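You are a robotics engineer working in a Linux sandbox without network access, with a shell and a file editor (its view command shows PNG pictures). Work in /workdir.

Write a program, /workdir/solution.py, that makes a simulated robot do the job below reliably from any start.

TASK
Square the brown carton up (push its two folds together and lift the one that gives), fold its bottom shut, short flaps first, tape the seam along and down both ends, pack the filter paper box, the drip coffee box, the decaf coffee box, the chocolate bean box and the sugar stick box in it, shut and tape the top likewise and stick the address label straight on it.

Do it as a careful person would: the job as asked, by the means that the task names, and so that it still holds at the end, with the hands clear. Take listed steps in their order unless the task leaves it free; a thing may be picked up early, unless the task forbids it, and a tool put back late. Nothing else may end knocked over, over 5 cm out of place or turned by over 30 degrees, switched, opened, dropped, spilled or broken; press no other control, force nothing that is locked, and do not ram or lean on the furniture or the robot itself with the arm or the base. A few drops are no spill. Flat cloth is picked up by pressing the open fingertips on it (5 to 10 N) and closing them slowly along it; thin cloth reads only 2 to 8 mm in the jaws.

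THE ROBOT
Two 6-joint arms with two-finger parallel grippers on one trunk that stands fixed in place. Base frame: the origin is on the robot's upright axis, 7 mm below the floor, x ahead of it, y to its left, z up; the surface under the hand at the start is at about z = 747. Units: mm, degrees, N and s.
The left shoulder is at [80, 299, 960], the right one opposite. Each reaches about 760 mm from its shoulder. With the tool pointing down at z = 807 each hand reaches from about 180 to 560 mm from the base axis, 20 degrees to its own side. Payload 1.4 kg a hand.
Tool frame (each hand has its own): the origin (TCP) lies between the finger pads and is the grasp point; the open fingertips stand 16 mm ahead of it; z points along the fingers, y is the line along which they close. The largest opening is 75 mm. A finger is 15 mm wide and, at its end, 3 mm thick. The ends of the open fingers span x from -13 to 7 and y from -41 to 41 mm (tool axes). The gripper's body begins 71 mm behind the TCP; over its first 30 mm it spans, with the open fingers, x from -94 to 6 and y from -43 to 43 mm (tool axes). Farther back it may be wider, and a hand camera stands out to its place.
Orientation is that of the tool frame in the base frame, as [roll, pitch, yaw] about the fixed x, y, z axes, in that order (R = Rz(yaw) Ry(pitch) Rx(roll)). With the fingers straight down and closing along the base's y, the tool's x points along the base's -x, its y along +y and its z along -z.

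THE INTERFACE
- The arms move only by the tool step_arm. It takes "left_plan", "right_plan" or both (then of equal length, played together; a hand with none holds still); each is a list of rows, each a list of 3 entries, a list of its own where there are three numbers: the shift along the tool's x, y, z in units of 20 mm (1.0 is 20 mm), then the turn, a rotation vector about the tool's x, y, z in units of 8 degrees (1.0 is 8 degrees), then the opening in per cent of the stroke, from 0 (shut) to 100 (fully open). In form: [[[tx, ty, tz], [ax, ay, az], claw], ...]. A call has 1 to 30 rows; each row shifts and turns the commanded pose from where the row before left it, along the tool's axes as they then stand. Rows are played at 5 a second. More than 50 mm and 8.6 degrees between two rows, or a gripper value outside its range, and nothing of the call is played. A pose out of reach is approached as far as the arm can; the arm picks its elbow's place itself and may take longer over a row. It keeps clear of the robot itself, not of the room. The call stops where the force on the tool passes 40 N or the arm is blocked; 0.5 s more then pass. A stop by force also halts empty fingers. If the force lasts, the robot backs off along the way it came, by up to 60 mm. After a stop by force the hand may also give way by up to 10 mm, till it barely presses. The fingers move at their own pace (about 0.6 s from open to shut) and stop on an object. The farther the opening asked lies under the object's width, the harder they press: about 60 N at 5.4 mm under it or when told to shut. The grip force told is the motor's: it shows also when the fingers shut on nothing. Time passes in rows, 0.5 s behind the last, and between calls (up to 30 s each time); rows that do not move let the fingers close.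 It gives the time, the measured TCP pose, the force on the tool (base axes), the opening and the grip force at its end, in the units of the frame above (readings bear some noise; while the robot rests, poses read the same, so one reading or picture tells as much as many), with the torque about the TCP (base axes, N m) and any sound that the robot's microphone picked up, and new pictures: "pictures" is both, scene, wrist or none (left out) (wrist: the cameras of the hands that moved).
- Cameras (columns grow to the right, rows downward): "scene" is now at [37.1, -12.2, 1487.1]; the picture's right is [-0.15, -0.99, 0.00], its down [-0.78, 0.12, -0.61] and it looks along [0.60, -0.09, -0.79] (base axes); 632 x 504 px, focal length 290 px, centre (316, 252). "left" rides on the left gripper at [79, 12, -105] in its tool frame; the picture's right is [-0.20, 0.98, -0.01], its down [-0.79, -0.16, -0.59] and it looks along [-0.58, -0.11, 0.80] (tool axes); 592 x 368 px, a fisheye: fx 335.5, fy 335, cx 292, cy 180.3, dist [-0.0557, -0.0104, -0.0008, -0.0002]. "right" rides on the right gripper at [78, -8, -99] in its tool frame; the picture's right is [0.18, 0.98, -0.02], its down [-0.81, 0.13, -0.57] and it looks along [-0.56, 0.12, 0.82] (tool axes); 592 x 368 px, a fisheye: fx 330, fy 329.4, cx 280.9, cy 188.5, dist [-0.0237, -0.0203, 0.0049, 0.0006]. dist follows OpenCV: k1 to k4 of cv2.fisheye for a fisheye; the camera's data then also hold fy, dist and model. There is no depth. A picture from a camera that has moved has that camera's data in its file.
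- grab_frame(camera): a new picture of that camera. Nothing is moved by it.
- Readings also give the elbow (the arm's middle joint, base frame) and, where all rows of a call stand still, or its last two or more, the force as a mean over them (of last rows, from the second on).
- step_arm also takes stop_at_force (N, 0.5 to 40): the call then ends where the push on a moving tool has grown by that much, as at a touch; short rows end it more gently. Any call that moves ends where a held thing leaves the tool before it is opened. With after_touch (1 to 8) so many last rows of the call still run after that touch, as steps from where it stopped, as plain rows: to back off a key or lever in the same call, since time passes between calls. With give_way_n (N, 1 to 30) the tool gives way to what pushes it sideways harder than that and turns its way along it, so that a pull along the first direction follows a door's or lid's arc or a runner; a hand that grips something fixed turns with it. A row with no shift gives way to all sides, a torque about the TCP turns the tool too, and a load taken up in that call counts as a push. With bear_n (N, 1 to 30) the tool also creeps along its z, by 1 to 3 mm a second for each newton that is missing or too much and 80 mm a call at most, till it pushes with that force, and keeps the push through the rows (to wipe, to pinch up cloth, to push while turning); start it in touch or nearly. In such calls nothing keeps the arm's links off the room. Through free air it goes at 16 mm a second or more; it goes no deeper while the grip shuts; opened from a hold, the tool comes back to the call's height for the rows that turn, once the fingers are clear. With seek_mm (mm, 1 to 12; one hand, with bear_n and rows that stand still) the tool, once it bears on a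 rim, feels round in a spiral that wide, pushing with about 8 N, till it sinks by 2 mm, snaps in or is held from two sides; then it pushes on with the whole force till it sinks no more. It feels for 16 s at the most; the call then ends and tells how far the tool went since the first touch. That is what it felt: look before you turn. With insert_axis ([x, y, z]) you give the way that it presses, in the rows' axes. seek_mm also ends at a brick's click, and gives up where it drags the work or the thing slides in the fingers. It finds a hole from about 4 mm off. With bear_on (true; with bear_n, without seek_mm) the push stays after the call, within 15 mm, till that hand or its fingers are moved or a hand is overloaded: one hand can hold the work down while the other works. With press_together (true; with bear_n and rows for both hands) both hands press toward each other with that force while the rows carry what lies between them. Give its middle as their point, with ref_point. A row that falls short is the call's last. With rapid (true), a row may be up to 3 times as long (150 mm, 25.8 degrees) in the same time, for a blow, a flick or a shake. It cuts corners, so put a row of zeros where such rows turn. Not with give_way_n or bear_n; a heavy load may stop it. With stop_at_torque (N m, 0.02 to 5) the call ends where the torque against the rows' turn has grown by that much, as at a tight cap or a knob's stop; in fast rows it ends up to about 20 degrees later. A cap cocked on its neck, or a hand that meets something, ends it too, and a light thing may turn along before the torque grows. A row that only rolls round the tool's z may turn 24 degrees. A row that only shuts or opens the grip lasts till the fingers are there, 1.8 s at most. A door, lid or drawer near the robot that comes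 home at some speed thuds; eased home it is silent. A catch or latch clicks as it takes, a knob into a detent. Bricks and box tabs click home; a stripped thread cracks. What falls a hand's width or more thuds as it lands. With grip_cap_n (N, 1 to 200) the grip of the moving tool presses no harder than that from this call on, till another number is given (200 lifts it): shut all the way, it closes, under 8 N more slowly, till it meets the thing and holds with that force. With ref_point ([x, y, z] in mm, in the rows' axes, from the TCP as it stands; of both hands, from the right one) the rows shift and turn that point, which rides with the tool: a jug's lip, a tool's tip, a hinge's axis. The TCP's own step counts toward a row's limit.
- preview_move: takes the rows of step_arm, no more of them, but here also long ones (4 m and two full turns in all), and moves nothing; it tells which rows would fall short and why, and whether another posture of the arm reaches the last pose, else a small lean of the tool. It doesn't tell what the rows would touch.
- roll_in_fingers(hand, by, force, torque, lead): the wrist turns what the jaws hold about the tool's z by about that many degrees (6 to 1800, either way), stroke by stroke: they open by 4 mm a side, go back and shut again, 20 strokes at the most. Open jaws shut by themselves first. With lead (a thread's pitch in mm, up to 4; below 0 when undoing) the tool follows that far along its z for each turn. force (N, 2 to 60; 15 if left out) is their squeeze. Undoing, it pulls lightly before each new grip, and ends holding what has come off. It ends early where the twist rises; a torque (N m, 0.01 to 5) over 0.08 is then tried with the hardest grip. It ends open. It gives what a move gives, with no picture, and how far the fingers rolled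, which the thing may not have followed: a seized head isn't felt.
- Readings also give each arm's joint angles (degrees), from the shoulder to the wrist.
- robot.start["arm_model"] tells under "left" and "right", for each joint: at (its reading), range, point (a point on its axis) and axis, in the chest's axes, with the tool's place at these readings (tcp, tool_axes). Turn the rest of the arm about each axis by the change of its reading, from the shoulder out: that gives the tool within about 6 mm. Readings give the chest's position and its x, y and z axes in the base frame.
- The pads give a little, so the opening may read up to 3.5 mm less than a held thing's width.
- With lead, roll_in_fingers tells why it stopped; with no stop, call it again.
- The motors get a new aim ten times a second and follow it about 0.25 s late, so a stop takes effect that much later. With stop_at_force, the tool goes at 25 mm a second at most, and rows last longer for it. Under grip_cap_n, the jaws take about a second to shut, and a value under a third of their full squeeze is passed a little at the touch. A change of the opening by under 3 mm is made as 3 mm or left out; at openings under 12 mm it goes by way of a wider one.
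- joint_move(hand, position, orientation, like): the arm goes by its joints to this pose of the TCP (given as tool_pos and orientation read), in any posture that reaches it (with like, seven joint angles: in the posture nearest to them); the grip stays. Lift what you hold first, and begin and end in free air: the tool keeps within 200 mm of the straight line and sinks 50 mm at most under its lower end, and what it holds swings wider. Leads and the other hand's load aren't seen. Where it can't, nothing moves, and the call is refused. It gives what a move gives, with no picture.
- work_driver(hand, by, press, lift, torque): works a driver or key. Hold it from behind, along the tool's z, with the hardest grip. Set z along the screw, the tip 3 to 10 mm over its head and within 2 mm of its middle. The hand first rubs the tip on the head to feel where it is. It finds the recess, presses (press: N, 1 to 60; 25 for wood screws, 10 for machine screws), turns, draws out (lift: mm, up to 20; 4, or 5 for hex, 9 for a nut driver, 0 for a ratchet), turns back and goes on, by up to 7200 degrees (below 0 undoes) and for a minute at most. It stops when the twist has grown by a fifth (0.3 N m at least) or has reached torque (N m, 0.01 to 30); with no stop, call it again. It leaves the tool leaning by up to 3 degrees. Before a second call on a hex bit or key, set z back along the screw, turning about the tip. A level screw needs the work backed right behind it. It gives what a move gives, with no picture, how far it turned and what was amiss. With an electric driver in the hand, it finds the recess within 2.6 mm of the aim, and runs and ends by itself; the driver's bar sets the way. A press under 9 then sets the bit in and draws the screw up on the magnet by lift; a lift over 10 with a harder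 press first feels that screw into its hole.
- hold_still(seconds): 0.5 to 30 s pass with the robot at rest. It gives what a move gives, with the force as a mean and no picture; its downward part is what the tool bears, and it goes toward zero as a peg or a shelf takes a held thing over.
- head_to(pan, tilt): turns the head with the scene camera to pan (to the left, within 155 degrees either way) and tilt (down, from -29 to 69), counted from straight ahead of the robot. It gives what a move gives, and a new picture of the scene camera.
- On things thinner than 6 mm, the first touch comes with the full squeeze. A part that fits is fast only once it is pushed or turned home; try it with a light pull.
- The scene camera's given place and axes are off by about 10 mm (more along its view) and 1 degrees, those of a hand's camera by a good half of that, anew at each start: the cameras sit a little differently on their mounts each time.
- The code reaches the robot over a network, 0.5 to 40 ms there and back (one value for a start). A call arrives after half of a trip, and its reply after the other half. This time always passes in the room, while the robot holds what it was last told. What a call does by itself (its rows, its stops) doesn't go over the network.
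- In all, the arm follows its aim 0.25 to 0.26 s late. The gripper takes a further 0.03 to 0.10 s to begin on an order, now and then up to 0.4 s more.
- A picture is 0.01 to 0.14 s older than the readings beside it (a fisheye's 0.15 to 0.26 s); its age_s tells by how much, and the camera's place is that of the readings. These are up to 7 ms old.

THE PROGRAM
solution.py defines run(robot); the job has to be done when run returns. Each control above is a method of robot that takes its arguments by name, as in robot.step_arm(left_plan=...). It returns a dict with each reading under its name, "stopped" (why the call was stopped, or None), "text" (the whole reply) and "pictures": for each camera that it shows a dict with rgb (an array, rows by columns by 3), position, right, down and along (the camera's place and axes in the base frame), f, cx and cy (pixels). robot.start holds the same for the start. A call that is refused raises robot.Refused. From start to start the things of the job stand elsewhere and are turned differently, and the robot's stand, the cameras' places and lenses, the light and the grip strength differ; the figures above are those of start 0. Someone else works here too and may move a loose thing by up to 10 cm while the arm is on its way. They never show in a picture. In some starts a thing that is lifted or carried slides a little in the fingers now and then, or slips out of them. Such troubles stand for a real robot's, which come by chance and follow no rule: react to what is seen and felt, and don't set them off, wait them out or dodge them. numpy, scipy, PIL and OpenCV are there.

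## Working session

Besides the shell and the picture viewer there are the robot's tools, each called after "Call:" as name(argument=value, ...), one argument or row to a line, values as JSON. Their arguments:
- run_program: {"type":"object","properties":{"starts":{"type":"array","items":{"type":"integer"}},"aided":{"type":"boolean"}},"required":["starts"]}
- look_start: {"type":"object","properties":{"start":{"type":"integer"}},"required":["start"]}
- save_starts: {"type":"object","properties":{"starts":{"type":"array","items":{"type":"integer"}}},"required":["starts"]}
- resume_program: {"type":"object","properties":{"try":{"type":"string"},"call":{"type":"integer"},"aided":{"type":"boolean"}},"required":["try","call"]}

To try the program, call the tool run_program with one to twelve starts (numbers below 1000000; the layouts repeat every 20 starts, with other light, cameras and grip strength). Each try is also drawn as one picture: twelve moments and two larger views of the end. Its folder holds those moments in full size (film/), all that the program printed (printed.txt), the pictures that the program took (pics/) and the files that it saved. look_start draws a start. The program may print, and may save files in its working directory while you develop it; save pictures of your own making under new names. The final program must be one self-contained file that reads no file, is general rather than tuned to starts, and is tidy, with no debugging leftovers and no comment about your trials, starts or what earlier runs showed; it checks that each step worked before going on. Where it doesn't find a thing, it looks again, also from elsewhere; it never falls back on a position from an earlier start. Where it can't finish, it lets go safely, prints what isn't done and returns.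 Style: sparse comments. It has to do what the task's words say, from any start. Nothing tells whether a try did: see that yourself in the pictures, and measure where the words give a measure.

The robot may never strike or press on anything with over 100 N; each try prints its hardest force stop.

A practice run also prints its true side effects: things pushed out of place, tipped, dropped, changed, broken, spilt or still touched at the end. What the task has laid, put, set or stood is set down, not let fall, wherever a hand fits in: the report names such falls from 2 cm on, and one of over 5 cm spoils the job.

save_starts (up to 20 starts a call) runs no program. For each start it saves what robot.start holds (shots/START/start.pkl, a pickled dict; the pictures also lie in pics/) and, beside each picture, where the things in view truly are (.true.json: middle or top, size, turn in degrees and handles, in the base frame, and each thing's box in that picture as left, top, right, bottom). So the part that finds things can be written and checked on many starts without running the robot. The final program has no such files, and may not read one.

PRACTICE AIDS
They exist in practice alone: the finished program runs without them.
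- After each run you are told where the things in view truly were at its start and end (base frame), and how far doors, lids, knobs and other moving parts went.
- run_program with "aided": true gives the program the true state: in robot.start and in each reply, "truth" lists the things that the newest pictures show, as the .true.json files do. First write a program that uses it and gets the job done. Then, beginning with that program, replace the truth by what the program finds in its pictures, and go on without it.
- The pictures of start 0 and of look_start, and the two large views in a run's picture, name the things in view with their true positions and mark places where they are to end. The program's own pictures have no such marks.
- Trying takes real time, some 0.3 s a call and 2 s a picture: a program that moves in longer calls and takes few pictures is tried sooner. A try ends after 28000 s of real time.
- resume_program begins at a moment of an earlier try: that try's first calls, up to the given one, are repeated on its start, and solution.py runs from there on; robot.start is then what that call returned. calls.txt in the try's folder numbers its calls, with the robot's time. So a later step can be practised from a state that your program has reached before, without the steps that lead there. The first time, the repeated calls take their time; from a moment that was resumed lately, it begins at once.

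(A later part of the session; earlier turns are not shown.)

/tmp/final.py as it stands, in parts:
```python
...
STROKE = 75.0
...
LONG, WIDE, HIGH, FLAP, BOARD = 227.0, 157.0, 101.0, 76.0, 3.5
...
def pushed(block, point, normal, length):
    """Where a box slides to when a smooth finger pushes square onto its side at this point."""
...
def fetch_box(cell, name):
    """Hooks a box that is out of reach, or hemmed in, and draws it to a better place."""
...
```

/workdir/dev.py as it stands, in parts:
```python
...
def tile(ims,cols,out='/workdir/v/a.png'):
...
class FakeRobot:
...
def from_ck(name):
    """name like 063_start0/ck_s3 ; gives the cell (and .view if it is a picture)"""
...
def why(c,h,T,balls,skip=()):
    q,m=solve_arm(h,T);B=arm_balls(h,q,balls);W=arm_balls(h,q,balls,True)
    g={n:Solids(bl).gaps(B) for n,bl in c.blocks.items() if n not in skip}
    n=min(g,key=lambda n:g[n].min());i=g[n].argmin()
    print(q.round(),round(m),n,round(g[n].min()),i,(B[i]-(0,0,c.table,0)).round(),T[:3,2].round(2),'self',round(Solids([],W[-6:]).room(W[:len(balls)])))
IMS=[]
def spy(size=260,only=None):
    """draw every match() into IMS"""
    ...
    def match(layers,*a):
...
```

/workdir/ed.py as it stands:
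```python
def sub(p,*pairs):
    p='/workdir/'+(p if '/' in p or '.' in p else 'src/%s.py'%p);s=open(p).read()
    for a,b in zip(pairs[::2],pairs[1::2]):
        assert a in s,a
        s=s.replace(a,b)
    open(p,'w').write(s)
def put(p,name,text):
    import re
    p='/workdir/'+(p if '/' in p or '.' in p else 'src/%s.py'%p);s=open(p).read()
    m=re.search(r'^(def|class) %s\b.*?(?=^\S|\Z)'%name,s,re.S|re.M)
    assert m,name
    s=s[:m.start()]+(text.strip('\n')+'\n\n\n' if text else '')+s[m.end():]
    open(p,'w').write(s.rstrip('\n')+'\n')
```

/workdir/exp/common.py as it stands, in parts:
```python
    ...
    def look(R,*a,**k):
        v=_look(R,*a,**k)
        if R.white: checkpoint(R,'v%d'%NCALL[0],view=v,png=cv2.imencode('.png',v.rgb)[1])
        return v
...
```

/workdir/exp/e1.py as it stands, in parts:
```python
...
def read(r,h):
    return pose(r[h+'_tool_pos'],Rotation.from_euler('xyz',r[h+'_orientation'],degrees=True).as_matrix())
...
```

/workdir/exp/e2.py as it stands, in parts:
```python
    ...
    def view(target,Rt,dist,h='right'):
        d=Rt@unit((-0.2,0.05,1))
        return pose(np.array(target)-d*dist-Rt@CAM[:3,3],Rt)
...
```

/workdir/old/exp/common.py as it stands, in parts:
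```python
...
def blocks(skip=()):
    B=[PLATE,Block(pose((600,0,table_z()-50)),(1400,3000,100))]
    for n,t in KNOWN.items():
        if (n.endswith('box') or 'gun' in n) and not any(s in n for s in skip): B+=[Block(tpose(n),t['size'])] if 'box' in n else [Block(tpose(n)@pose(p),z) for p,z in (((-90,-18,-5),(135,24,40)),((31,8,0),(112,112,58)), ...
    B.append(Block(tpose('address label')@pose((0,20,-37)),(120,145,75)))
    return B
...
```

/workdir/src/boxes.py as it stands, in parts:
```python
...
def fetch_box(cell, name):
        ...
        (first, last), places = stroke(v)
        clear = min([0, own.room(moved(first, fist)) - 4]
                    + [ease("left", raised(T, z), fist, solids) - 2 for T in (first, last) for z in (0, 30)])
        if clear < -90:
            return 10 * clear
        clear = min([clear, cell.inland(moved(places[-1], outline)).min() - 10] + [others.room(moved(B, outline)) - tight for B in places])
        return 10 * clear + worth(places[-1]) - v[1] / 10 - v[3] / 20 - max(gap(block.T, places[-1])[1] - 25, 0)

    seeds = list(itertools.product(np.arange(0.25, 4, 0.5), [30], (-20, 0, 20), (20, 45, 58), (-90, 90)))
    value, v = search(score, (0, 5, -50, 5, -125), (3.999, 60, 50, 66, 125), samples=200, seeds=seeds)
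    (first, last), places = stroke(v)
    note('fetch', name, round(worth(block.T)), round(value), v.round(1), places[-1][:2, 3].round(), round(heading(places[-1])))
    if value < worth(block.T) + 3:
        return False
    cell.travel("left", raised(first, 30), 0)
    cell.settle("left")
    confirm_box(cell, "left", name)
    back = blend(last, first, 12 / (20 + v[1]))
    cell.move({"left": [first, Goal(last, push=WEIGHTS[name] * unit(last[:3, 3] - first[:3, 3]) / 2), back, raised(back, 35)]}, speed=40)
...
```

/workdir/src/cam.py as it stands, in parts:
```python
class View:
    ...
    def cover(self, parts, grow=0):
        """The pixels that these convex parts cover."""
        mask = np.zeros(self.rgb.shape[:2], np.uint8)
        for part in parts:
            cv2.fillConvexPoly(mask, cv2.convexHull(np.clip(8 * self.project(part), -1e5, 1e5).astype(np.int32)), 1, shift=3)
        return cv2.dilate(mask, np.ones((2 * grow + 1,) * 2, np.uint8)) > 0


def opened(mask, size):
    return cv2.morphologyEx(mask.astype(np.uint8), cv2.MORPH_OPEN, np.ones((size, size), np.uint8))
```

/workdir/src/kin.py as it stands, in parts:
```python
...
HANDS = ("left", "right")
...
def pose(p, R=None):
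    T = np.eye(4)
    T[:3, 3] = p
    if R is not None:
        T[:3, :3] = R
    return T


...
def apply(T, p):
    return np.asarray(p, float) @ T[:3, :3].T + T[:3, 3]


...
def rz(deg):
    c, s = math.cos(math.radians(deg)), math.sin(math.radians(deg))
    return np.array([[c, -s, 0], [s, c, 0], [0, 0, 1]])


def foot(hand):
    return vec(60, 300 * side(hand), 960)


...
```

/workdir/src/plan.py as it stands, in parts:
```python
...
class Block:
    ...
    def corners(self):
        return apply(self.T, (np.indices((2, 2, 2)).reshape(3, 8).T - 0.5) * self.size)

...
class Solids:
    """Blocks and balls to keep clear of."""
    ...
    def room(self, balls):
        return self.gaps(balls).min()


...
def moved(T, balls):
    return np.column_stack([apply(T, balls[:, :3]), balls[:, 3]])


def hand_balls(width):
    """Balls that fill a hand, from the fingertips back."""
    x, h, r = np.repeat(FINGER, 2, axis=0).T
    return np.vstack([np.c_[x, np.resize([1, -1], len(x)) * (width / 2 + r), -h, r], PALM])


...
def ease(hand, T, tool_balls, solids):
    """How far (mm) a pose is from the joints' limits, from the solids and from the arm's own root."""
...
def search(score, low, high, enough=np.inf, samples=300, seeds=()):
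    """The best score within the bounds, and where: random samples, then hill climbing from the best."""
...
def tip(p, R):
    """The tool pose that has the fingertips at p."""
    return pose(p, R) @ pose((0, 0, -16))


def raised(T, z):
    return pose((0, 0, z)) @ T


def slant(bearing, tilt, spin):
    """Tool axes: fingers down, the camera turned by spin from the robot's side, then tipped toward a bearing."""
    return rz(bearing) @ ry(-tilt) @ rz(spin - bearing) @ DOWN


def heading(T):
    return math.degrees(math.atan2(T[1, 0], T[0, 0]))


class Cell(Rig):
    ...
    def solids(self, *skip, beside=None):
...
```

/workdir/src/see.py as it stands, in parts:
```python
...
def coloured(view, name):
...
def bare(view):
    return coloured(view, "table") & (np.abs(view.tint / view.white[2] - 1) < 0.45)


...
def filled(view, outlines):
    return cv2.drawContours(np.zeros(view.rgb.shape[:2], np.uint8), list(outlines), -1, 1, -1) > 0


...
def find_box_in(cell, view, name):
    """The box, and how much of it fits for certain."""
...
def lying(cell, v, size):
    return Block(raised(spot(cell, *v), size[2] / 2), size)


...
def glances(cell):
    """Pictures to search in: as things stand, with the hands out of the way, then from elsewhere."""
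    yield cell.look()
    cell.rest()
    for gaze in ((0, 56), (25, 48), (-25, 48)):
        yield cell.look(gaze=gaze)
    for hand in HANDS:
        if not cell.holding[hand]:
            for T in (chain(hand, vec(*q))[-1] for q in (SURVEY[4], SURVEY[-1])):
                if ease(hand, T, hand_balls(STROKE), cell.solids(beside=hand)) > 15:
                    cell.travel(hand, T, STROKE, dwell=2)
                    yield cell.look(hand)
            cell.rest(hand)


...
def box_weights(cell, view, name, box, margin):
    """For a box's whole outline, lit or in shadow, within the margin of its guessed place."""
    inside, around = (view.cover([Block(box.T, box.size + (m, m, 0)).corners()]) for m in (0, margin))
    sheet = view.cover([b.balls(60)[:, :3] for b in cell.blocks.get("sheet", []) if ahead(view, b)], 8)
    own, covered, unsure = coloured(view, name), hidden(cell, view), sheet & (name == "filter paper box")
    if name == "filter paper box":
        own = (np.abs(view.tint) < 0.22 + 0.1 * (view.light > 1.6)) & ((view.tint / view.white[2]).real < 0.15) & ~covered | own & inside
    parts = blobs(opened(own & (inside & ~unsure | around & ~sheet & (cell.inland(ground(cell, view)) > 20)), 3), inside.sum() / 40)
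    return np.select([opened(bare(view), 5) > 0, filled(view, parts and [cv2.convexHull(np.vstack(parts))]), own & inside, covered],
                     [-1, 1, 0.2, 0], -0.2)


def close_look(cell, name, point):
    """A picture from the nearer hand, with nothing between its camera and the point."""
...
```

```bash
cd /workdir && cat src/plan.py src/move.py
```

```text
NOTHING = np.zeros((0, 4))


class Block:
    def __init__(self, T, size):
        self.T, self.size = T, np.asarray(size, float)

    def corners(self):
        return apply(self.T, (np.indices((2, 2, 2)).reshape(3, 8).T - 0.5) * self.size)

    def balls(self, step=35):
        grid = np.meshgrid(*[np.linspace(-s / 2, s / 2, 2 + int(s / step)) for s in self.size])
        return np.c_[apply(self.T, np.reshape(grid, (3, -1)).T), np.zeros(grid[0].size)]


class Solids:
    """Blocks and balls to keep clear of."""

    def __init__(self, blocks, balls=NOTHING):
        self.blocks, self.balls = list(blocks), balls
        self.axes = np.hstack([np.zeros((3, 0))] + [b.T[:3, :3] for b in blocks])
        self.middle = np.ravel([b.T[:3, 3] @ b.T[:3, :3] for b in blocks])
        self.half = np.ravel([b.size / 2 for b in blocks])

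    def gaps(self, balls):
        near = np.full(len(balls), 1e3)
        if self.blocks:
            d = (np.abs(balls[:, :3] @ self.axes - self.middle) - self.half).reshape(len(balls), -1, 3)
            near = (np.sqrt((np.maximum(d, 0) ** 2).sum(2)) + np.minimum(d.max(2), 0)).min(1)
        if len(self.balls):
            near = np.minimum(near, (cdist(balls[:, :3], self.balls[:, :3]) - self.balls[:, 3]).min(1))
        return near - balls[:, 3]

    def room(self, balls):
        return self.gaps(balls).min()


FINGER = np.array([[5, -14, 2], [-2, -14, 2], [5, -5, 2.5], [-9, -5, 2.5], [4, 5, 3], [-19, 5, 3], [3, 20, 4],
                   [-14, 20, 4], [-32, 20, 4], [0, 38, 7], [-25, 38, 7], [-50, 40, 7], [-6, 58, 13], [-30, 58, 13],
                   [-58, 58, 13], [-85, 61, 12]], float)
PALM = np.array([[x, y, -79, 11] for x in (-4, -44, -84) for y in (-33, 0, 33)]
                + [[-44, 0, -z, 31] for z in (105, 135, 166)]
                + [[-83, 0, -100, 14], [15, 0, -122, 9], [50, 0, -122, 9], [87, 0, -114, 24]], float)
EYE, PLATE = vec(40, 0, 1485), Block(pose((-60, 0, 880)), (420, 820, 24))
TRUNK = [Block(PLATE.T, PLATE.size + (38, 28, 36)), Block(pose((-20, 0, 1200)), (80, 80, 700)), Block(pose((-60, 0, 700)), (446, 820, 360))]


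def moved(T, balls):
    return np.column_stack([apply(T, balls[:, :3]), balls[:, 3]])


def hand_balls(width):
    """Balls that fill a hand, from the fingertips back."""
    x, h, r = np.repeat(FINGER, 2, axis=0).T
    return np.vstack([np.c_[x, np.resize([1, -1], len(x)) * (width / 2 + r), -h, r], PALM])


def arm_balls(hand, q, tool_balls, whole=False):
    shoulder, elbow, wrist, knuckle, T = chain(hand, q)
    plane = rz(-side(hand) * q[0])
    motor = knuckle + 0.15 * (wrist - knuckle) - np.outer((52, 76), plane @ ry(q[1] + q[2] + q[3])[:, 0])
    fore = wrist + np.outer((0, 0.2, 0.4, 0.6, 0.8), elbow - 60 * plane @ ry(q[1] + q[2])[:, 0] - wrist)
    upper = elbow + np.outer((0, 0.25, 0.5, 0.72, 0.94, 1.15), shoulder - elbow)
    links = np.column_stack([np.vstack([motor, fore, upper]), (34, 34, 38, 35, 35, 44, 48, 50, 44, 44, 46, 46, 46)])
    return np.vstack([moved(T, tool_balls), links if whole else links[:-3]])


def ease(hand, T, tool_balls, solids):
    """How far (mm) a pose is from the joints' limits, from the solids and from the arm's own root."""
    q, margin = solve_arm(hand, T)
    if margin < 0:
        return margin - 100
    balls = arm_balls(hand, q, tool_balls, whole=True)
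    return min(3 * margin, solids.room(balls[:-3]), Solids([], balls[-6:]).room(balls[:len(tool_balls)]))


def search(score, low, high, enough=np.inf, samples=300, seeds=()):
    """The best score within the bounds, and where: random samples, then hill climbing from the best."""
    dice = np.random.default_rng(0)
    low, high = np.array(low, float), np.array(high, float)
    starts = [np.array(s, float) for s in seeds] + list(dice.uniform(low, high, (samples, len(low))))
    found = []
    for best, v in sorted(((score(v), v) for v in starts), key=lambda o: -o[0])[:4]:
        for step in 0.15 * np.geomspace(1, 0.05, 40 * len(low)):
            if best >= enough:
                return best, v
            u = np.clip(v + dice.normal(0, step * (high - low)) * (dice.random(len(low)) < 0.6), low, high)
            value = score(u)
            if value > best:
                best, v = value, u
        found.append((best, v))
    return max(found, key=lambda o: o[0])


def best_of(options, score, enough):
    """The first option that scores enough, else the best one."""
    tried = []
    for option in options:
        tried.append((score(option), option))
        if tried[-1][0] >= enough:
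            break
    return max(tried, key=lambda o: o[0])[1]


def within_reach(hand, poses):
    """The first pose, moved toward the second as far as the arm needs."""
    return best_of([blend(*poses, s) for s in np.linspace(0, 1, 5)], lambda T: solve_arm(hand, T)[1], -1)


def route(hand, a, b, tool_balls, solids, margin=25):
    """Joint-space way from a to b that keeps clear; near its ends it may be as tight as they are."""
    ends = [(chain(hand, q)[-1], solids.room(arm_balls(hand, q, tool_balls)) - 2) for q in (a, b)]
    weights = vec(1.3, 1.3, 1, 0.8, 0.7, 0.6)

    def free(p, q):
        n = 2 + int(np.abs((q - p) * weights).max() / 2.5)
        for s in sorted(np.linspace(0, 1, n), key=lambda s: abs(s - 0.5)):
            T = chain(hand, p + s * (q - p))[-1]
            need = min([margin] + [c + 0.15 * np.dot(gap(T, E), (1, 2)) for E, c in ends])
            balls = arm_balls(hand, p + s * (q - p), tool_balls, whole=True)
            if solids.room(balls[:-3]) < need or Solids([], balls[-6:]).room(balls[:len(tool_balls)]) < 0:
                return False
        return True

    if free(a, b):
        return [b]
    for lift, share in itertools.product((5, 30, 60, 100), (0.5, 0.3, 0.7, 0.1, 0.9)):
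        T, places = chain(hand, a + share * (b - a))[-1], np.array([E[:3, 3] for E, _ in ends])
        q, slack = solve_arm(hand, pose((*(1 - share, share) @ places[:, :2], places[:, 2].max() + lift), T[:3, :3]))
        if slack > 3 and free(a, q) and free(q, b):
            return [q, b]
    dice = np.random.default_rng(0)
    low, high = np.maximum(LIMITS[:, 0], (-70, -45, 30, -80, 0, -118)) + 4, LIMITS[:, 1] - 4
    trees = [[[a]], [[b]]]
    for attempt in range(900):
        near, far = trees[attempt % 2], trees[1 - attempt % 2]
        stem = near[dice.integers(len(near)) if attempt > 20 else 0]
        q = stem[-1] + dice.choice((0.3, 1, 1)) * (dice.uniform(0, 0.5) * (far[0][0] - stem[-1])
                                                   + dice.normal((0, -6, -4, 0, 0, 0), 12))
        if dice.random() < 0.35:
            q = solve_arm(hand, raised(chain(hand, stem[-1])[-1] @ nudge(dice.normal(0, 6, 6)), dice.uniform(10, 150)))[0]
        q = np.clip(q, low, high)
        if not free(stem[-1], q):
            continue
        near.append(stem + [q])
        for twig in sorted(far, key=lambda t: np.linalg.norm((t[-1] - q) * weights))[:2]:
            if free(q, twig[-1]):
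                way = (near[-1] + twig[::-1])[::-1 if attempt % 2 else 1]
                short, i = [], 0
                while i < len(way) - 1:
                    i = next(j for j in range(len(way) - 1, i, -1) if j == i + 1 or free(way[i], way[j]))
                    short.append(way[i])
                return short
    if margin > 5:
        return route(hand, a, b, tool_balls, solids, margin / 2.3)
    raise Trouble("the %s arm finds no free way" % hand)


def tip(p, R):
    """The tool pose that has the fingertips at p."""
    return pose(p, R) @ pose((0, 0, -16))


def raised(T, z):
    return pose((0, 0, z)) @ T


def slant(bearing, tilt, spin):
    """Tool axes: fingers down, the camera turned by spin from the robot's side, then tipped toward a bearing."""
    return rz(bearing) @ ry(-tilt) @ rz(spin - bearing) @ DOWN


def heading(T):
    return math.degrees(math.atan2(T[1, 0], T[0, 0]))


class Cell(Rig):
    """The robot among the things that it knows of."""

    def __init__(self, robot):
        super().__init__(robot)
        self.table, self.edges = None, None
        self.blocks = {"trunk": TRUNK}
        self.held = {h: NOTHING for h in HANDS}
        self.holding = {h: None for h in HANDS}
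        self.flat = self.carton = self.card_light = self.gun_home = self.label = None
        self.gun_grip = self.label_grip = self.taken_at = self.doubted = self.lost_over_carton = None
        self.packed, self.creased, self.taped = [], [False, False], [False, False]
        self.retrying = self.loosened = self.label_laid = self.gun_out = False

    def solids(self, *skip, beside=None):
        blocks = [b for name, group in self.blocks.items() if name not in skip for b in group]
        if beside is None:
            return Solids(blocks)
        h = other(beside)
        balls = arm_balls(h, solve_arm(h, self.at(h))[0], self.tool_balls(h), whole=True)
        told = moved(FOOTING[beside], self.told_balls(h, Goal(self.aim(h), push=self.arms[h].push[:3])))
        return Solids(blocks, np.vstack([balls + (0, 0, 0, 8), told + (0, 0, 0, 15)]))

    def told_balls(self, hand, goal):
        """Where the robot's own guard against collisions takes the arm to be."""
        return moved(inv(FOOTING[hand]), arm_balls(hand, self.arms[hand].strained(goal), PALM, whole=True))

    def apart(self, stage, balls=PALM):
        """The room between the two arms at these goals."""
        left, right = (arm_balls(h, solve_arm(h, stage[h].T)[0], balls, whole=True) for h in HANDS)
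        told = [self.told_balls(h, stage[h]) for h in HANDS]
        return min(1.5 * Solids([], left).room(right), Solids([], told[0]).room(told[1]) - 25)

    def inland(self, points):
        """How far these points lie inside the table's edges."""
        return -(points[..., :2] @ self.edges[:, :2].T + self.edges[:, 2]).max(-1)

    def tool_balls(self, hand, width=0):
        return np.vstack([hand_balls(max(self.opening(hand), width)), self.held[hand]])

    def hold(self, hand, name=None, balls=NOTHING, weight=0.0, middle=(0, 0, 0)):
        self.holding[hand], self.held[hand], self.arms[hand].load = name, balls, (weight, np.array(middle, float))

    def travel(self, hand, T, width=None, speed=200, **kw):
        self.arms[hand].motor_angles(T)
        way = route(hand, solve_arm(hand, self.aim(hand))[0], solve_arm(hand, T)[0], self.tool_balls(hand, width or 0),
                    self.solids(beside=hand))
        return self.move({hand: [Goal(chain(hand, q)[-1], width) for q in way]}, joints=True, speed=speed, **kw)

    def back_off(self, hand):
        self.go(hand, within_reach(hand, [self.aim(hand) @ pose((0, 0, -60)), self.aim(hand)]), speed=60)

    def rest(self, *hands):
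        for h in hands or HANDS:
            T = chain(h, vec(*PARK))[-1]
            if not self.holding[h] and gap(T, self.aim(h))[0] > 15:
                try:
                    self.travel(h, T)
                except Trouble:
                    self.back_off(h)
                    raise
                if gap(self.at(h), T)[0] > 9:
                    note('  RESYNC', h, gap(self.at(h), T))
                    self.resync(h)


BENCH, FOLDING, SEALING = (462, 135, -2), (460, 115, 5), (479, 105, -3)


def spot(cell, x, y, yaw=0):
    return pose((x, y, cell.table), rz(yaw))


def together(cell, stages, **kw):
    return cell.move({h: [stage[h] for stage in stages] for h in HANDS}, **kw)


def carton_path(before, after, steps):
    """Poses of the carton's body on its way, each with the angle that it has rolled over its far lower edge."""
    rolled, way = after.turns - before.turns, []
    A, B = before.place @ pose((rolled * after.height, 0, 0)), after.place @ pose((-rolled * before.height, 0, 0))
    for s in np.linspace(0, 1, steps + 1):
        lift, angle = rolled * np.interp(s, (0, 0.55, 0.75), (8, 10, 14 if after.turns == 1 else 1)), 90 * rolled * s
        edge = blend(A, B, min(1, s + 0.6 * rolled * s)) @ pose((0, 0, lift), ry(angle))
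        way.append((edge @ inv(A) @ before.body, angle))
    return [(before.body, 0)] + way + [(after.body, 90 * rolled)]


def fist_on(hand, after, v, K, angle, off=0):
    """A fist on an end wall, level enough not to skid. Set off from each other, the fists keep a loose carton square."""
    s, facing = side(hand), axes(UP, x=np.cross(K[:3, 1], UP))
    x, z, spun = {1: (10 * s, -35, 52), 2: (52, 11, 32), 3: (-8, 39, 40)}[after.turns]
    spin = v[2] - s * min(angle, spun)
    return tip(apply(K, (x, s * (LONG / 2 + off), z)), facing @ rz(s * v[0]) @ rx(s * v[1]) @ axes((0, -s, 0), x=UP) @ rz(spin))


def fist_plan(cell, hand, before, after):
    fist, solids, path = hand_balls(0), cell.solids("carton"), carton_path(before, after, 3)
    marks = path + [(*path[0], 22), (*path[-1], 22)]

    def score(v):
        wall = Solids([Block(before.body, (400, LONG, 400))]).room(moved(fist_on(hand, after, v, *path[0]), fist[10:]))
        room = [ease(hand, fist_on(hand, after, v, *mark), fist, solids) for mark in marks]
        return min(20, 4 * wall, *room) - abs(v[0] - 20) / 3 - abs(v[1] - 3) / 3

    value, v = search(score, (5, -5, -180), (58, 13, 180), 18, 90)
    note('  fist', hand, round(value), v.round())
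    if value < -15:
        raise Trouble("the %s hand cannot get at the carton's end" % hand)
    return v


def move_carton(cell, after):
    """Slides the carton, or gives it a quarter roll, between both fists."""
    before, force = cell.carton, 6 + len(cell.packed)
    pull = 0.3 * len(cell.packed) * unit(after.place[:3, 3] - before.place[:3, 3] + UP / 1000)
    styles, path = {h: fist_plan(cell, h, before, after) for h in HANDS}, carton_path(before, after, 10)

    def stage(mark, off=0, push=0, pull=0):
        return {h: Goal(fist_on(h, after, styles[h], *mark, off), 0, pull - push * side(h) * mark[0][:3, 1]) for h in HANDS}

    for h in HANDS:
        cell.travel(h, stage(path[0], 22)[h].T, 0)
    confirm_carton(cell)
    cell.settle(*HANDS)
    together(cell, [stage(path[0]), stage(path[0], 0, force)], speed=40, dwell=2)
    together(cell, [stage(mark, 0, force, pull) for mark in path[:-1]], speed=50, dwell=2)
    show(cell, 'moved')
    together(cell, [stage(path[-1], 0, force, -UP)], speed=30, dwell=2)
    together(cell, [stage(path[-1]), stage(path[-1], 22)], speed=40)
    show(cell, '>let go')
    set_carton(cell, after)


def roll_carton(cell, turns):
    """Rolls the carton on, away from the robot, till it has made so many quarter turns."""
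    def room(after):
        outline = moved(inv(carton.body), carton.block.balls(50))
        return min(cell.solids("carton", "table").room(moved(K, outline)) for K, _ in carton_path(carton, after, 6)[2:])

    for _ in range(6):
        cell.rest()
        carton = see_carton(cell, (0, -1, 1))
        if carton.turns >= turns:
            break
        places = [spot(cell, *(BENCH if carton.turns else FOLDING)) @ pose((-back, 0, 0)) for back in (0, 30, 60)]
        move_carton(cell, best_of([carton.at(place, 1) for place in places], room, 12))
    if carton.turns != turns:
        raise Trouble("the carton does not come to stand the right way up")


def to_bench(cell, where=BENCH, good=lambda: False):
    bench, slack = spot(cell, *where), (9, 3, 15) if where == BENCH or cell.retrying else (15, 4, 15)
    for attempt in range(4):
        cell.rest()
        carton = see_carton(cell)
        if attempt == 3 or np.all(np.less((*gap(carton.place, bench), abs(carton.shear)), slack)) or good():
            return
        move_carton(cell, carton.at(bench))
```

```bash
cd /workdir && sed -n 60,140p dev.py; cat src/main.py; python3 vw.py 084_start316 from=118 | head -20
```

```text
    """name like 063_start0/ck_s3 ; gives the cell (and .view if it is a picture)"""
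    os.environ['DRY']=os.environ['KEEP']='1';d=os.getcwd();os.chdir('/tmp/dry_start0')
    if 'back_' not in globals(): exec(open('/workdir/exp/common.py').read().replace("LOG=open('log.txt','w')","LOG=sys.stdout"),globals())
    os.chdir(d)
    if not name: return
    class F(FakeRobot):
        r={}
        def put(s,*a):pass
    c,x=resumed(F(0),(name if name[0]=='/' else '/workdir/runs/'+name)+'.pkl')
    if 'view' in x: c.view=x['view'];c.view.rgb=cv2.imdecode(x['png'],1);c.view.white=c.white[c.view.camera]
    return c
def why(c,h,T,balls,skip=()):
    q,m=solve_arm(h,T);B=arm_balls(h,q,balls);W=arm_balls(h,q,balls,True)
    g={n:Solids(bl).gaps(B) for n,bl in c.blocks.items() if n not in skip}
    n=min(g,key=lambda n:g[n].min());i=g[n].argmin()
    print(q.round(),round(m),n,round(g[n].min()),i,(B[i]-(0,0,c.table,0)).round(),T[:3,2].round(2),'self',round(Solids([],W[-6:]).room(W[:len(balls)])))
IMS=[]
def spy(size=260,only=None):
    """draw every match() into IMS"""
    global match
    M=match
    def match(layers,*a):
        out=M(layers,*a);v=out[0]
        view,w,shape=max(layers,key=lambda l:len(l[2](v)))[:3];P=view.project(np.vstack(shape(v)));c=(P.max(0)+P.min(0))/2;r=np.ptp(P,axis=0).max()*0.72;k=size/(2*r)
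        A=np.array([[k,0,(r-c[0])*k],[0,k,(r-c[1])*k]])
        for im,sh in [((255*(view.rgb/255.)**0.7).astype(np.uint8),shape)]+[(np.dstack([(w*100+128).astype(np.uint8)]*3),sh) for _,w,sh,*_ in layers][:only]:
            im=cv2.warpAffine(im,A,(size,size),flags=cv2.INTER_NEAREST)
            for p in sh(v): cv2.polylines(im,[cv2.convexHull(((view.project(p)-c+r)*k).round().astype(np.int32))],True,(0,255,0))
            IMS.append(im)
        return out
def vnote(*a): print(*a)
def seen(s):
    from_ck('');use_cal(s)
    c=Cell.__new__(Cell);c.__dict__.update(back_(pickle.load(open('/workdir/cal/%d_seen.pkl'%s,'rb'))));c.blocks['trunk']=TRUNK;return c


def working_zone(cell):
    return [Block(spot(cell, 475, 80), (650, 460, 200))]


def make_room(cell):
    find_things(cell)
    goal = squaring_spot(cell)
    for _ in range(4):
        swept = [flat_block(blend(cell.flat, goal, s)) for s in (0.25, 0.5, 0.75, 1)]
        swept = [Block(b.T, b.size + (45, 45, 200)) for b in swept] + [Block(goal @ pose((0, 140, 0)), (160, 120, 200))]
        if np.all(np.less(gap(cell.flat, goal), (16, 4))):
            break
        clear_boxes(cell, working_zone(cell) + swept, swept)
        drag_flat(cell, goal)
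        cell.rest()
        see_flat(cell)
    clear_boxes(cell, working_zone(cell) + swept)


def square_carton(cell):
    if cell.carton is None or find_flat_in(cell, cell.look()) is not None:
        cell.carton = None
        make_room(cell)
        square_up(cell)
        cell.rest()
    if abs(see_carton(cell).shear) > 30:
        raise Trouble("the carton does not stay open")


def turn_bottom_up(cell):
    roll_carton(cell, 1)


def turn_top_up(cell):
    roll_carton(cell, 3)
    clear_boxes(cell, working_zone(cell))


def pack_boxes(cell):
    for name in BOXES:
        if name not in cell.packed:
            to_bench(cell, BENCH, lambda: cell.packed and packing_plan(cell, cell.carton, name)[0] > 6)
            pack_box(cell, name)


def tape_seam(cell):
    end = cell.carton.turns // 2
    if cell.carton.flaps[end, 1] < 45:
        fold_flaps(cell)
    if not cell.taped[end]:
        to_bench(cell, SEALING)
        take_gun(cell)
        if cell.holding["right"]:
            pass_gun(cell, "right", "left")
        run_tape(cell)
        cell.taped[end] = True
        free_hands(cell)
    cell.taped[end] = seam_is_taped(cell)
    if not cell.taped[end]:
        raise Trouble("the tape does not cover the seam")


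def take_stock(cell, hand):
    """Notes what a hand has lost, and lets go of what it has caught without meaning to."""
    name, width = cell.holding[hand], cell.opening(hand)
    if name == "label" or cell.arms[hand].width > 8 or name and width > 8:
        return
    if name and cell.carton and np.abs(apply(inv(cell.carton.place), cell.at(hand)[:3, 3])[:2]).max() < LONG:
        cell.lost_over_carton = name
    cell.hold(hand)
    cell.grip(hand, min(STROKE, width + 20), grip_cap_n=200)


def free_hands(cell):
    """Puts back whatever the hands hold, and a tape gun that has fallen, and parks them."""
    for hand in HANDS:
        take_stock(cell, hand)
        if cell.holding[hand] in (*BOXES, "fallen gun"):
            put_back(cell, hand)
    cell.rest()
    if cell.gun_out and "gun" not in cell.holding.values():
        see_carton(cell)
        take_gun(cell)
    if cell.holding["left"] == "gun":
        pass_gun(cell, "left", "right")
    if cell.holding["right"] == "gun":
        return_gun(cell)
    cell.rest()


STEPS = [("look the table over", get_ready), ("make room", make_room), ("square the carton", square_carton),
         ("turn its bottom up", turn_bottom_up), ("fold the bottom", fold_flaps), ("tape the bottom", tape_seam),
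         ("turn it top up", turn_top_up), ("pack the boxes", pack_boxes), ("fold the top", fold_flaps),
         ("tape the top", tape_seam), ("stick the label on", stick_label)]


def persist(cell, step, tries=7):
    done = False
    for attempt in range(tries + 1):
        cell.retrying = attempt > 0
        try:
            if attempt:
                free_hands(cell)
            if not done and attempt < tries:
                step(cell)
                done = True
                free_hands(cell)
            return done
        except Trouble as trouble:
            print("Trouble: %s." % trouble)
            note('TROUBLE', trouble, where())
    return False


def run(robot):
    cell = Cell(robot)
    for i, (_, step) in enumerate(STEPS):
        if not persist(cell, step):
            persist(cell, lambda _: [put_back(cell, h) for h in HANDS if cell.holding[h] == "label"], 2)
            print("Not done: %s." % ", ".join(name for name, _ in STEPS[i:]))
            return
    print("The carton is packed, taped and labelled.")
118 119 124l 128 129 130 131 133l 135 137l 139 140 141 142 144l 146 148l 152 173 176 179 192 195 198 208 211 221 222 225 237 241 275 278 289 290 292r 303l 304 313r 314 318 363r 364 374l 375 388 389 390 393 406 409 421 422 424l 427 428 430l 435l 445 452 453 455l 457 458 460l 462 463 465l 467 468 470l 472 473 475l
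```

```bash
cd /workdir && python3 vw.py 084_start316 119 124 cols=2 && echo ok
```

```text
ok
```

View /workdir/v/a.png

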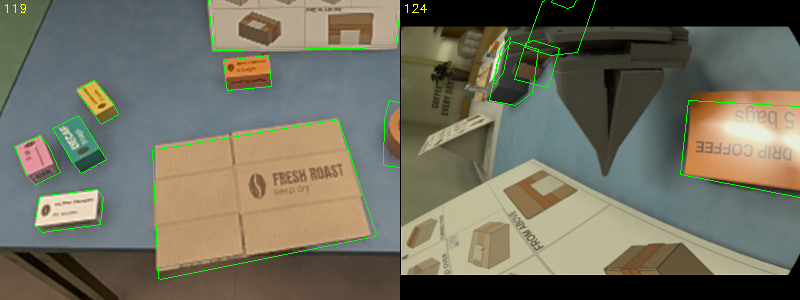

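```bash
cd /workdir && cat > t1.py <<'E'
exec(open('dev.py').read())
c=from_ck('084_start316/ck_v124')
name='drip coffee box'
spy()
box=c.blocks[name][0]
v,q,_=match([(c.view, box_weights(c, c.view, name, box, 50), lambda v: [lying(c, v, box.size).corners()])],(*box.T[:2, 3], heading(box.T)), (15, 15, 20), 20)
print(v,q, box.T[:3,3],heading(box.T))
tile(IMS,3)
c=from_ck('084_start316/ck_v139')
block=c.blocks[name][0];print(block.T[:3,3],heading(block.T),c.table)
fist=hand_balls(0);own=Solids([block]);solids=c.solids(name)
bearing=math.degrees(math.atan2(*(block.T[:3, 3] - foot("left"))[1::-1]))
def stroke(v):
    face, R = rz(90 * int(v[0])), rz(bearing) @ slant(*v[2:])
    point = face @ (np.abs(face.T @ block.size) * (0.5, 0.6 * (v[0] % 1 - 0.5), 0.5))
    touch = tip(apply(block.T, point) - 12 * R[:, 2] / R[2, 2], R)
    return [pose(s * block.T[:3, :3] @ face[:, 0]) @ touch for s in (24, 4 - v[1])], list(pushed(block, point, face[:, 0], v[1]))
for v in ([0.9,60,-13.2,56.6,-118.3],[0.5,60,-13.2,56.6,-118.3],[0.1,60,-13.2,56.6,-118.3],[0.1,60,0,60,-90],[0.1,60,0,60,90]):
    (f,l),pl=stroke(v)
    print(v,'own',own.room(moved(f,fist)),pl[-1][:2,3],heading(pl[-1]))
    for T in (f,l):
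        for z in (0,30): why(c,'left',raised(T,z),fist,[name])
E
python3 t1.py
```

```text
[691.2  81.2 -83.6] 0.59194535 [693.5  79.  759.5] -83.6607730237931
[703.1  84.7 759.5] -79.45625882268966 739.4733914980369
[0.9, 60, -13.2, 56.6, -118.3] own 3.9910914734268097 [687.1 139.9] -67.59119520167688
[  24.   98.   14.   13.   84. -109.] -4 trunk -7 57 [179. 239. 206.  44.] [ 0.7 -0.4 -0.6] self 239
[  24.   94.   14.   16.   84. -109.] -3 trunk 0 57 [179. 239. 214.  44.] [ 0.7 -0.4 -0.6] self 238
[  18.   77.   57.   -9.   78. -113.] 1 table 24 38 [599.  81.  35.  11.] [ 0.7 -0.4 -0.6] self 245
[  18.   73.   59.   -6.   78. -113.] 1 trunk 49 57 [180. 257. 263.  44.] [ 0.7 -0.4 -0.6] self 245
[0.5, 60, -13.2, 56.6, -118.3] own 5.260272132139365 [692.2 143.7] -79.45625882268966
[  25.   90.   30.    4.   84. -109.] 1 trunk 11 57 [179. 237. 224.  44.] [ 0.7 -0.4 -0.6] self 243
[  25.   84.   34.    6.   84. -109.] 2 trunk 22 57 [178. 237. 236.  44.] [ 0.7 -0.4 -0.6] self 242
[  18.   74.   63.  -13.   79. -112.] 2 table 24 38 [586.  79.  35.  11.] [ 0.7 -0.4 -0.6] self 245
[  18.   70.   65.  -10.   79. -112.] 2 table 54 38 [586.  79.  65.  11.] [ 0.7 -0.4 -0.6] self 245
[0.1, 60, -13.2, 56.6, -118.3] own 7.5882886279710835 [698.2 142. ] -91.32132244370246
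[  26.   84.   42.   -2.   85. -108.] 6 trunk 23 57 [177. 235. 237.  44.] [ 0.7 -0.4 -0.6] self 244
[  26.   79.   44.    0.   85. -108.] 6 trunk 33 57 [176. 236. 247.  44.] [ 0.7 -0.4 -0.6] self 244
[  19.   72.   69.  -16.   79. -112.] 2 table 24 38 [574.  77.  35.  11.] [ 0.7 -0.4 -0.6] self 245
[  19.   67.   70.  -13.   79. -112.] 2 carton 54 38 [574.  77.  65.  11.] [ 0.7 -0.4 -0.6] self 245
[0.1, 60, 0, 60, -90] own 10.99321061849497 [698.2 142. ] -91.32132244370246
[ 29.  92.  26.   3.  99. -84.] -1 trunk 4 57 [174. 228. 218.  44.] [ 0.8 -0.3 -0.5] self 243
[ 29.  86.  31.   4.  99. -84.] 1 trunk 17 57 [174. 228. 232.  44.] [ 0.8 -0.3 -0.5] self 243
[ 23.  74.  65. -18.  93. -88.] 23 table 25 1 [708.  90.  27.   2.] [ 0.8 -0.3 -0.5] self 245
[ 23.  69.  66. -15.  93. -88.] 25 trunk 55 57 [173. 246. 270.  44.] [ 0.8 -0.3 -0.5] self 245
[0.1, 60, 0, 60, 90] own -1.4641016151377926 [698.2 142. ] -91.32132244370246
[21. 86. 39. -4. 92. 91.] 4 trunk 20 57 [183. 248. 233.  44.] [ 0.8 -0.3 -0.5] self 245
[20. 81. 42. -2. 92. 91.] 6 trunk 31 57 [182. 249. 244.  44.] [ 0.8 -0.3 -0.5] self 244
[ 13.  74.  64. -18.  85.  88.] 22 table 25 0 [705.  80.  27.   2.] [ 0.8 -0.3 -0.5] self 245
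[ 13.  70.  66. -15.  85.  88.] 24 trunk 55 57 [181. 268. 269.  44.] [ 0.8 -0.3 -0.5] self 245
```

View /workdir/v/a.png

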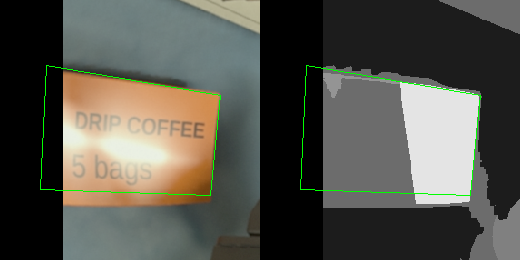

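```bash
cd /workdir && W=200 ./lg 084 317 0 7 | grep -v "^ edge" | tail -32; python3 vw.py 084_start317 from=140
```

```text
carton@399 3 [461 131] -2 off [-1 -5] 0 shear 0 [3 4] err [-1 5] 0
 close drip 0.69
 err 400 [2 -5] 1 40.0
 err 403 [-4 -2] 1 40.0
left []
STEP 7 pack the boxes call 404 t 783 16:30 cpu 95
carton@405 3 [461 131] -3 off [0 1] 0 shear 0 [4 4] err [-1 6] -1
 close drip 0.68
 err 406 [3 -5] 1 40.0
 err 409 [-4 -2] 1 40.0
pack filter 6 [39 -8.2] 6
 hover [-1 -1] 0 1.0
 filte [1 1 0] 1 tilt 1 
in t=825 l[461 144 778] e[1 -2 1] F[1 -1 0] o54 C[539 126 795] y-92 t90 bbf=90 bw=88 fbf=90 lbf=93 rbf=98 
 filte [1 50 22] 89 tilt 2 
carton@429 3 [461 131] -3 off [0 0] 0 shear 0 [3 3] err [-1 5] -1
 close drip 0.68
 err 430 [4 -4] 1 40.0
 err 433 [-4 -2] 1 40.0
pack drip 9 [-11.4 23.7] 5
shift drip left 0 12 [24 19 1 -4] [488 326 2]
 hover [-87 -27] -1 0.98
TROUBLE the drip is not where it was pack_boxes:2776 pack_box:2500 shift_box:2361 take_box:2276
carton@440 3 [461 131] -2 off [0 0] 1 shear 0 [2 3] err [-1 5] 0
TROUBLE the drip is nowhere to be seen pack_boxes:2776 pack_box:2493 see_boxes:1481
carton@453 3 [461 131] -2 off [0 0] 0 shear 0 [2 3] err [-1 5] 0
TROUBLE the drip is nowhere to be seen pack_boxes:2776 pack_box:2493 see_boxes:1481
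carton@466 3 [460 130] -2 off [-1 -1] 1 shear 0 [1 2] err [-2 5] 0
TROUBLE the drip is nowhere to be seen pack_boxes:2776 pack_box:2493 see_boxes:1481
carton@479 3 [461 130] -2 off [1 0] 0 shear 0 [2 3] err [-1 5] 0
TROUBLE the drip is nowhere to be seen pack_boxes:2776 pack_box:2493 see_boxes:1481
GAVE UP
148 151 154 167 170 173 183 186 196 197 200 212 216 256 259 271 272 274r 284l 285 293r 294 298 344r 345 353l 354 366 367 368 371 384 387 399 400 402l 405 406 408l 414l 422 429 430 432l 438l 440 441 442 444 446 448r 450r 453 454 455 457 459 461r 463r 466 467 468 470 472 474r 476r 479 480 481 483 485 487r 489r
```

```bash
cd /workdir && python3 vw.py 084_start317 430 438 442 444 448 450 cols=3 s=330,250 && sed -n 440,453p runs/084_start317/calls.txt | cut -c1-120; grep -n "SURVEY\|PARK" src/*.py | head
```

```text
440 864.8 s grab_frame
441 867.3 s grab_frame
442 868.5 s grab_frame
443 869.9 s head_to
444 869.9 s grab_frame
445 872.0 s head_to
446 872.0 s grab_frame
447 876.8 s step_arm
448 876.8 s grab_frame
449 880.0 s step_arm
450 880.0 s grab_frame
451 882.7 s step_arm
452 884.0 s head_to
453 884.0 s grab_frame
src/calib.py:3:SURVEY = [(-6, 10, 98, 74, 62, -47), (3, -15, 111, 70, 89, -76), (10, 38, 70, 80, 88, -90), (38, 30, 84, 60, 115, -40),
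src/calib.py:6:PARK = (-50, -5, 105, 72, 90, 0)
src/calib.py:185:        rig.go(h, chain(h, vec(*PARK))[-1], STROKE, joints=True, speed=200)
src/calib.py:188:        for q in SURVEY:
src/calib.py:191:        rig.go(h, chain(h, vec(*PARK))[-1], joints=True, speed=200)
src/plan.py:233:            T = chain(h, vec(*PARK))[-1]
src/see.py:358:            for T in (chain(hand, vec(*q))[-1] for q in (SURVEY[4], SURVEY[-1])):
```

View /workdir/v/a.png

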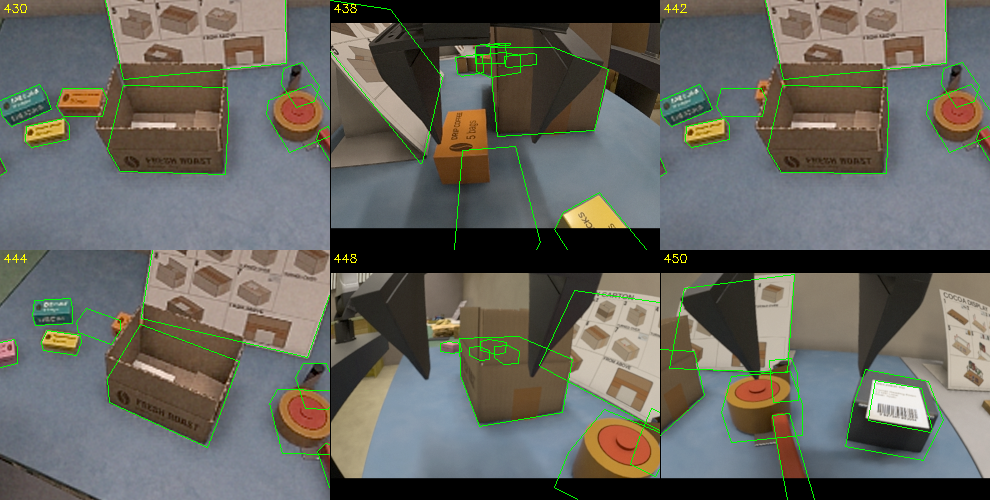

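```bash
cd /workdir && cat > e1.py <<'E'
exec(open('/workdir/ed.py').read())
sub('see','''        yield cell.look(gaze=gaze)
    for hand in HANDS:
''','''        yield cell.look(gaze=gaze)
    if cell.carton and not cell.holding["left"]:
        yield close_look(cell, None, apply(cell.carton.place, (WIDE / 2 + 50, LONG / 2 + 20, 20)))
    for hand in HANDS:
''')
sub('boxes','''    seeds = list(itertools.product(np.arange(0.25, 4, 0.5), [30], (-20, 0, 20), (20, 45, 58), (-90, 90)))
    value, v = search(score, (0, 5, -50, 5, -125), (3.999, 60, 50, 66, 125), samples=200, seeds=seeds)
''','''    def best_on(face):
        seeds = itertools.product((face + 0.1, face + 0.5, face + 0.9), [40], (-15, 0, 15), (20, 45, 58), (-110, 100))
        return search(score, (face, 5, -50, 5, -125), (face + 0.999, 60, 50, 66, 125), samples=50, seeds=seeds)

    value, v = max(map(best_on, range(4)), key=lambda found: found[0])
''')
E
python3 e1.py; cat > t1.py <<'E'
exec(open('dev.py').read())
import time
c=from_ck('084_start316/ck_v124')
name='drip coffee box'
coloured(c.view,name);box=c.blocks[name][0]
ins=c.view.cover([box.corners()])&~coloured(c.view,name)
t=c.view.tint[ins];print('hue',np.percentile(np.angle(t[abs(t)>0],deg=True),[5,25,50,75,95]),'sat',np.percentile(abs(t),[5,25,50,75,95]),'light',np.percentile(c.view.light[ins],[5,25,50,75,95]))
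c=from_ck('084_start317/ck_v438')
b,s=find_box_in(c,c.view,name);print(b and (b.T[:3,3],heading(b.T),b.size),s)
for ck in ('084_start316/ck_v139','084_start316/ck_v152'):
    c=from_ck(ck)
    def stop(*a,**k): raise StopIteration
    c.travel=stop
    t=time.time()
    try: fetch_box(c,name)
    except StopIteration: pass
    print(time.time()-t)
c=from_ck('084_start317/ck_v442')
def tr(h,T,*a,**k):
    print(T[:3,3]-(0,0,c.table),T[:3,2],ease(h,T,hand_balls(STROKE),c.solids()));print('eye',(T@c.arms[h].mount)[:3,3]-(0,0,c.table));raise StopIteration
c.travel=tr
try: close_look(c, None, apply(c.carton.place, (WIDE / 2 + 50, LONG / 2 + 20, 20)))
except StopIteration: pass
E
python3 t1.py
```

```text
hue [-32.3 -22.6  -6.3  30.4 114. ] sat [0.1 0.1 0.2 0.4 0.5] light [0.4 1.3 1.5 1.8 2.3]
   [95. 52. 40.] 0.99 0.96 0.09
   [95. 40. 52.] 0.86 0.85 0.07
   [52. 40. 95.] -0.88 0.28 0.21
(array([586.8, 273.9, 764.2]), 87.79177055043527, array([95., 52., 40.])) 0.9472277023458994
fetch drip coffee box -143 -42 [  1.9  57.3  12.   53.1 122.4] [659.  68.] -56
4.381269216537476
fetch drip coffee box -141 -40 [  1.9  59.7  16.3  53.1 122.4] [657.  67.] -56
4.423935413360596
[521.8 317.1 174.4] [ 0.1 -0.1 -1. ] 25.00213554326455
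eye [456.6 382.  260.9]
```

```bash
cd /workdir && cat evh.py | head -40; python3 evh.py '08[34]' 2>&1 | tail -8; cat > e1.py <<'E'
exec(open('/workdir/ed.py').read())
sub('see','''    return np.select([opened(bare(view), 5) > 0, filled(view, parts and [cv2.convexHull(np.vstack(parts))]), own & inside, covered],
                     [-1, 1, 0.2, 0], -0.2)
''','''    body, glare = filled(view, parts and [cv2.convexHull(np.vstack(parts))]), inside & (view.light > 1.25)
    return np.select([opened(bare(view), 5) > 0, body, own & inside, covered, glare], [-1, 1, 0.2, 0, 0.05], -0.2)
''')
E
python3 e1.py;  python3 evh.py '08[34]' 2>&1 | tail -8
```

```text
# hover confirms on recorded views
exec(open('/workdir/dev.py').read());from_ck('');vnote=lambda *a:None
import multiprocessing,re,warnings;warnings.simplefilter('ignore')
def one(d):
  global note
  out=[]
  for n in sorted(int(f.split('_v')[1][:-4]) for f in glob.glob(d+'/ck_v*.pkl')):
    KNOWN.clear();c=from_ck(f'{d[5:]}/ck_v{n}');v=c.view
    if v.camera=='scene' or any(c.holding.values()) or not KNOWN or 'feeder' not in c.blocks: continue
    for b in BOXES:
        if b in c.blocks and c.arms[v.camera].width>30 and np.all(np.abs(apply(inv(c.blocks[b][0].T),c.aim(v.camera)[:3,3])-(0,0,55))<(45,8,18)):
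            L=[];note=lambda *a:L.append(a);c.doubted=None;D=inv(tpose(b))@c.blocks[b][0].T
            try: E=inv(tpose(b))@confirm_box(c,v.camera,b)
            except Trouble: E=None
            out.append((f'{d[5:]}/ck_v{n}',b[:5],L[0][1:],gap(D,np.eye(4))[0],None if E is None else (E[1,3],wrap(heading(E),180))))
  return out
Rig.look=lambda s,*a:s.view
R=sum(multiprocessing.Pool(2).map(one,sorted(glob.glob('runs/%s_*'%sys.argv[1])),1),[]);G=[]
for r in R:
    if (r[4] is None)!=(r[3]>25) or r[4] and (abs(r[4][0])>6 or abs(r[4][1])>6): print(*r)
    elif r[4]: G.append((*r[4],r[2][2]))
print(len(G),'of',len(R),np.std(G,0),np.percentile(np.array(G)[:,2]*100,(0,2,5,10,25,50)))
084_start305/ck_v559 choco (array([-1.,  3.]), 0, np.float32(1.0)) 5.631589927363534 (np.float64(-7.982686082441944), 0.11166729840630296)
212 of 219 [2.  0.5 0. ] [ 77.  92.  97.  98.  99. 100.]
084_start305/ck_v559 choco (array([-1.,  3.]), 0, np.float32(1.0)) 5.631589927363534 (np.float64(-7.982686082441944), 0.11166729840630296)
212 of 219 [2.  0.5 0. ] [ 77.  94.  97.  98.  99. 100.]
```

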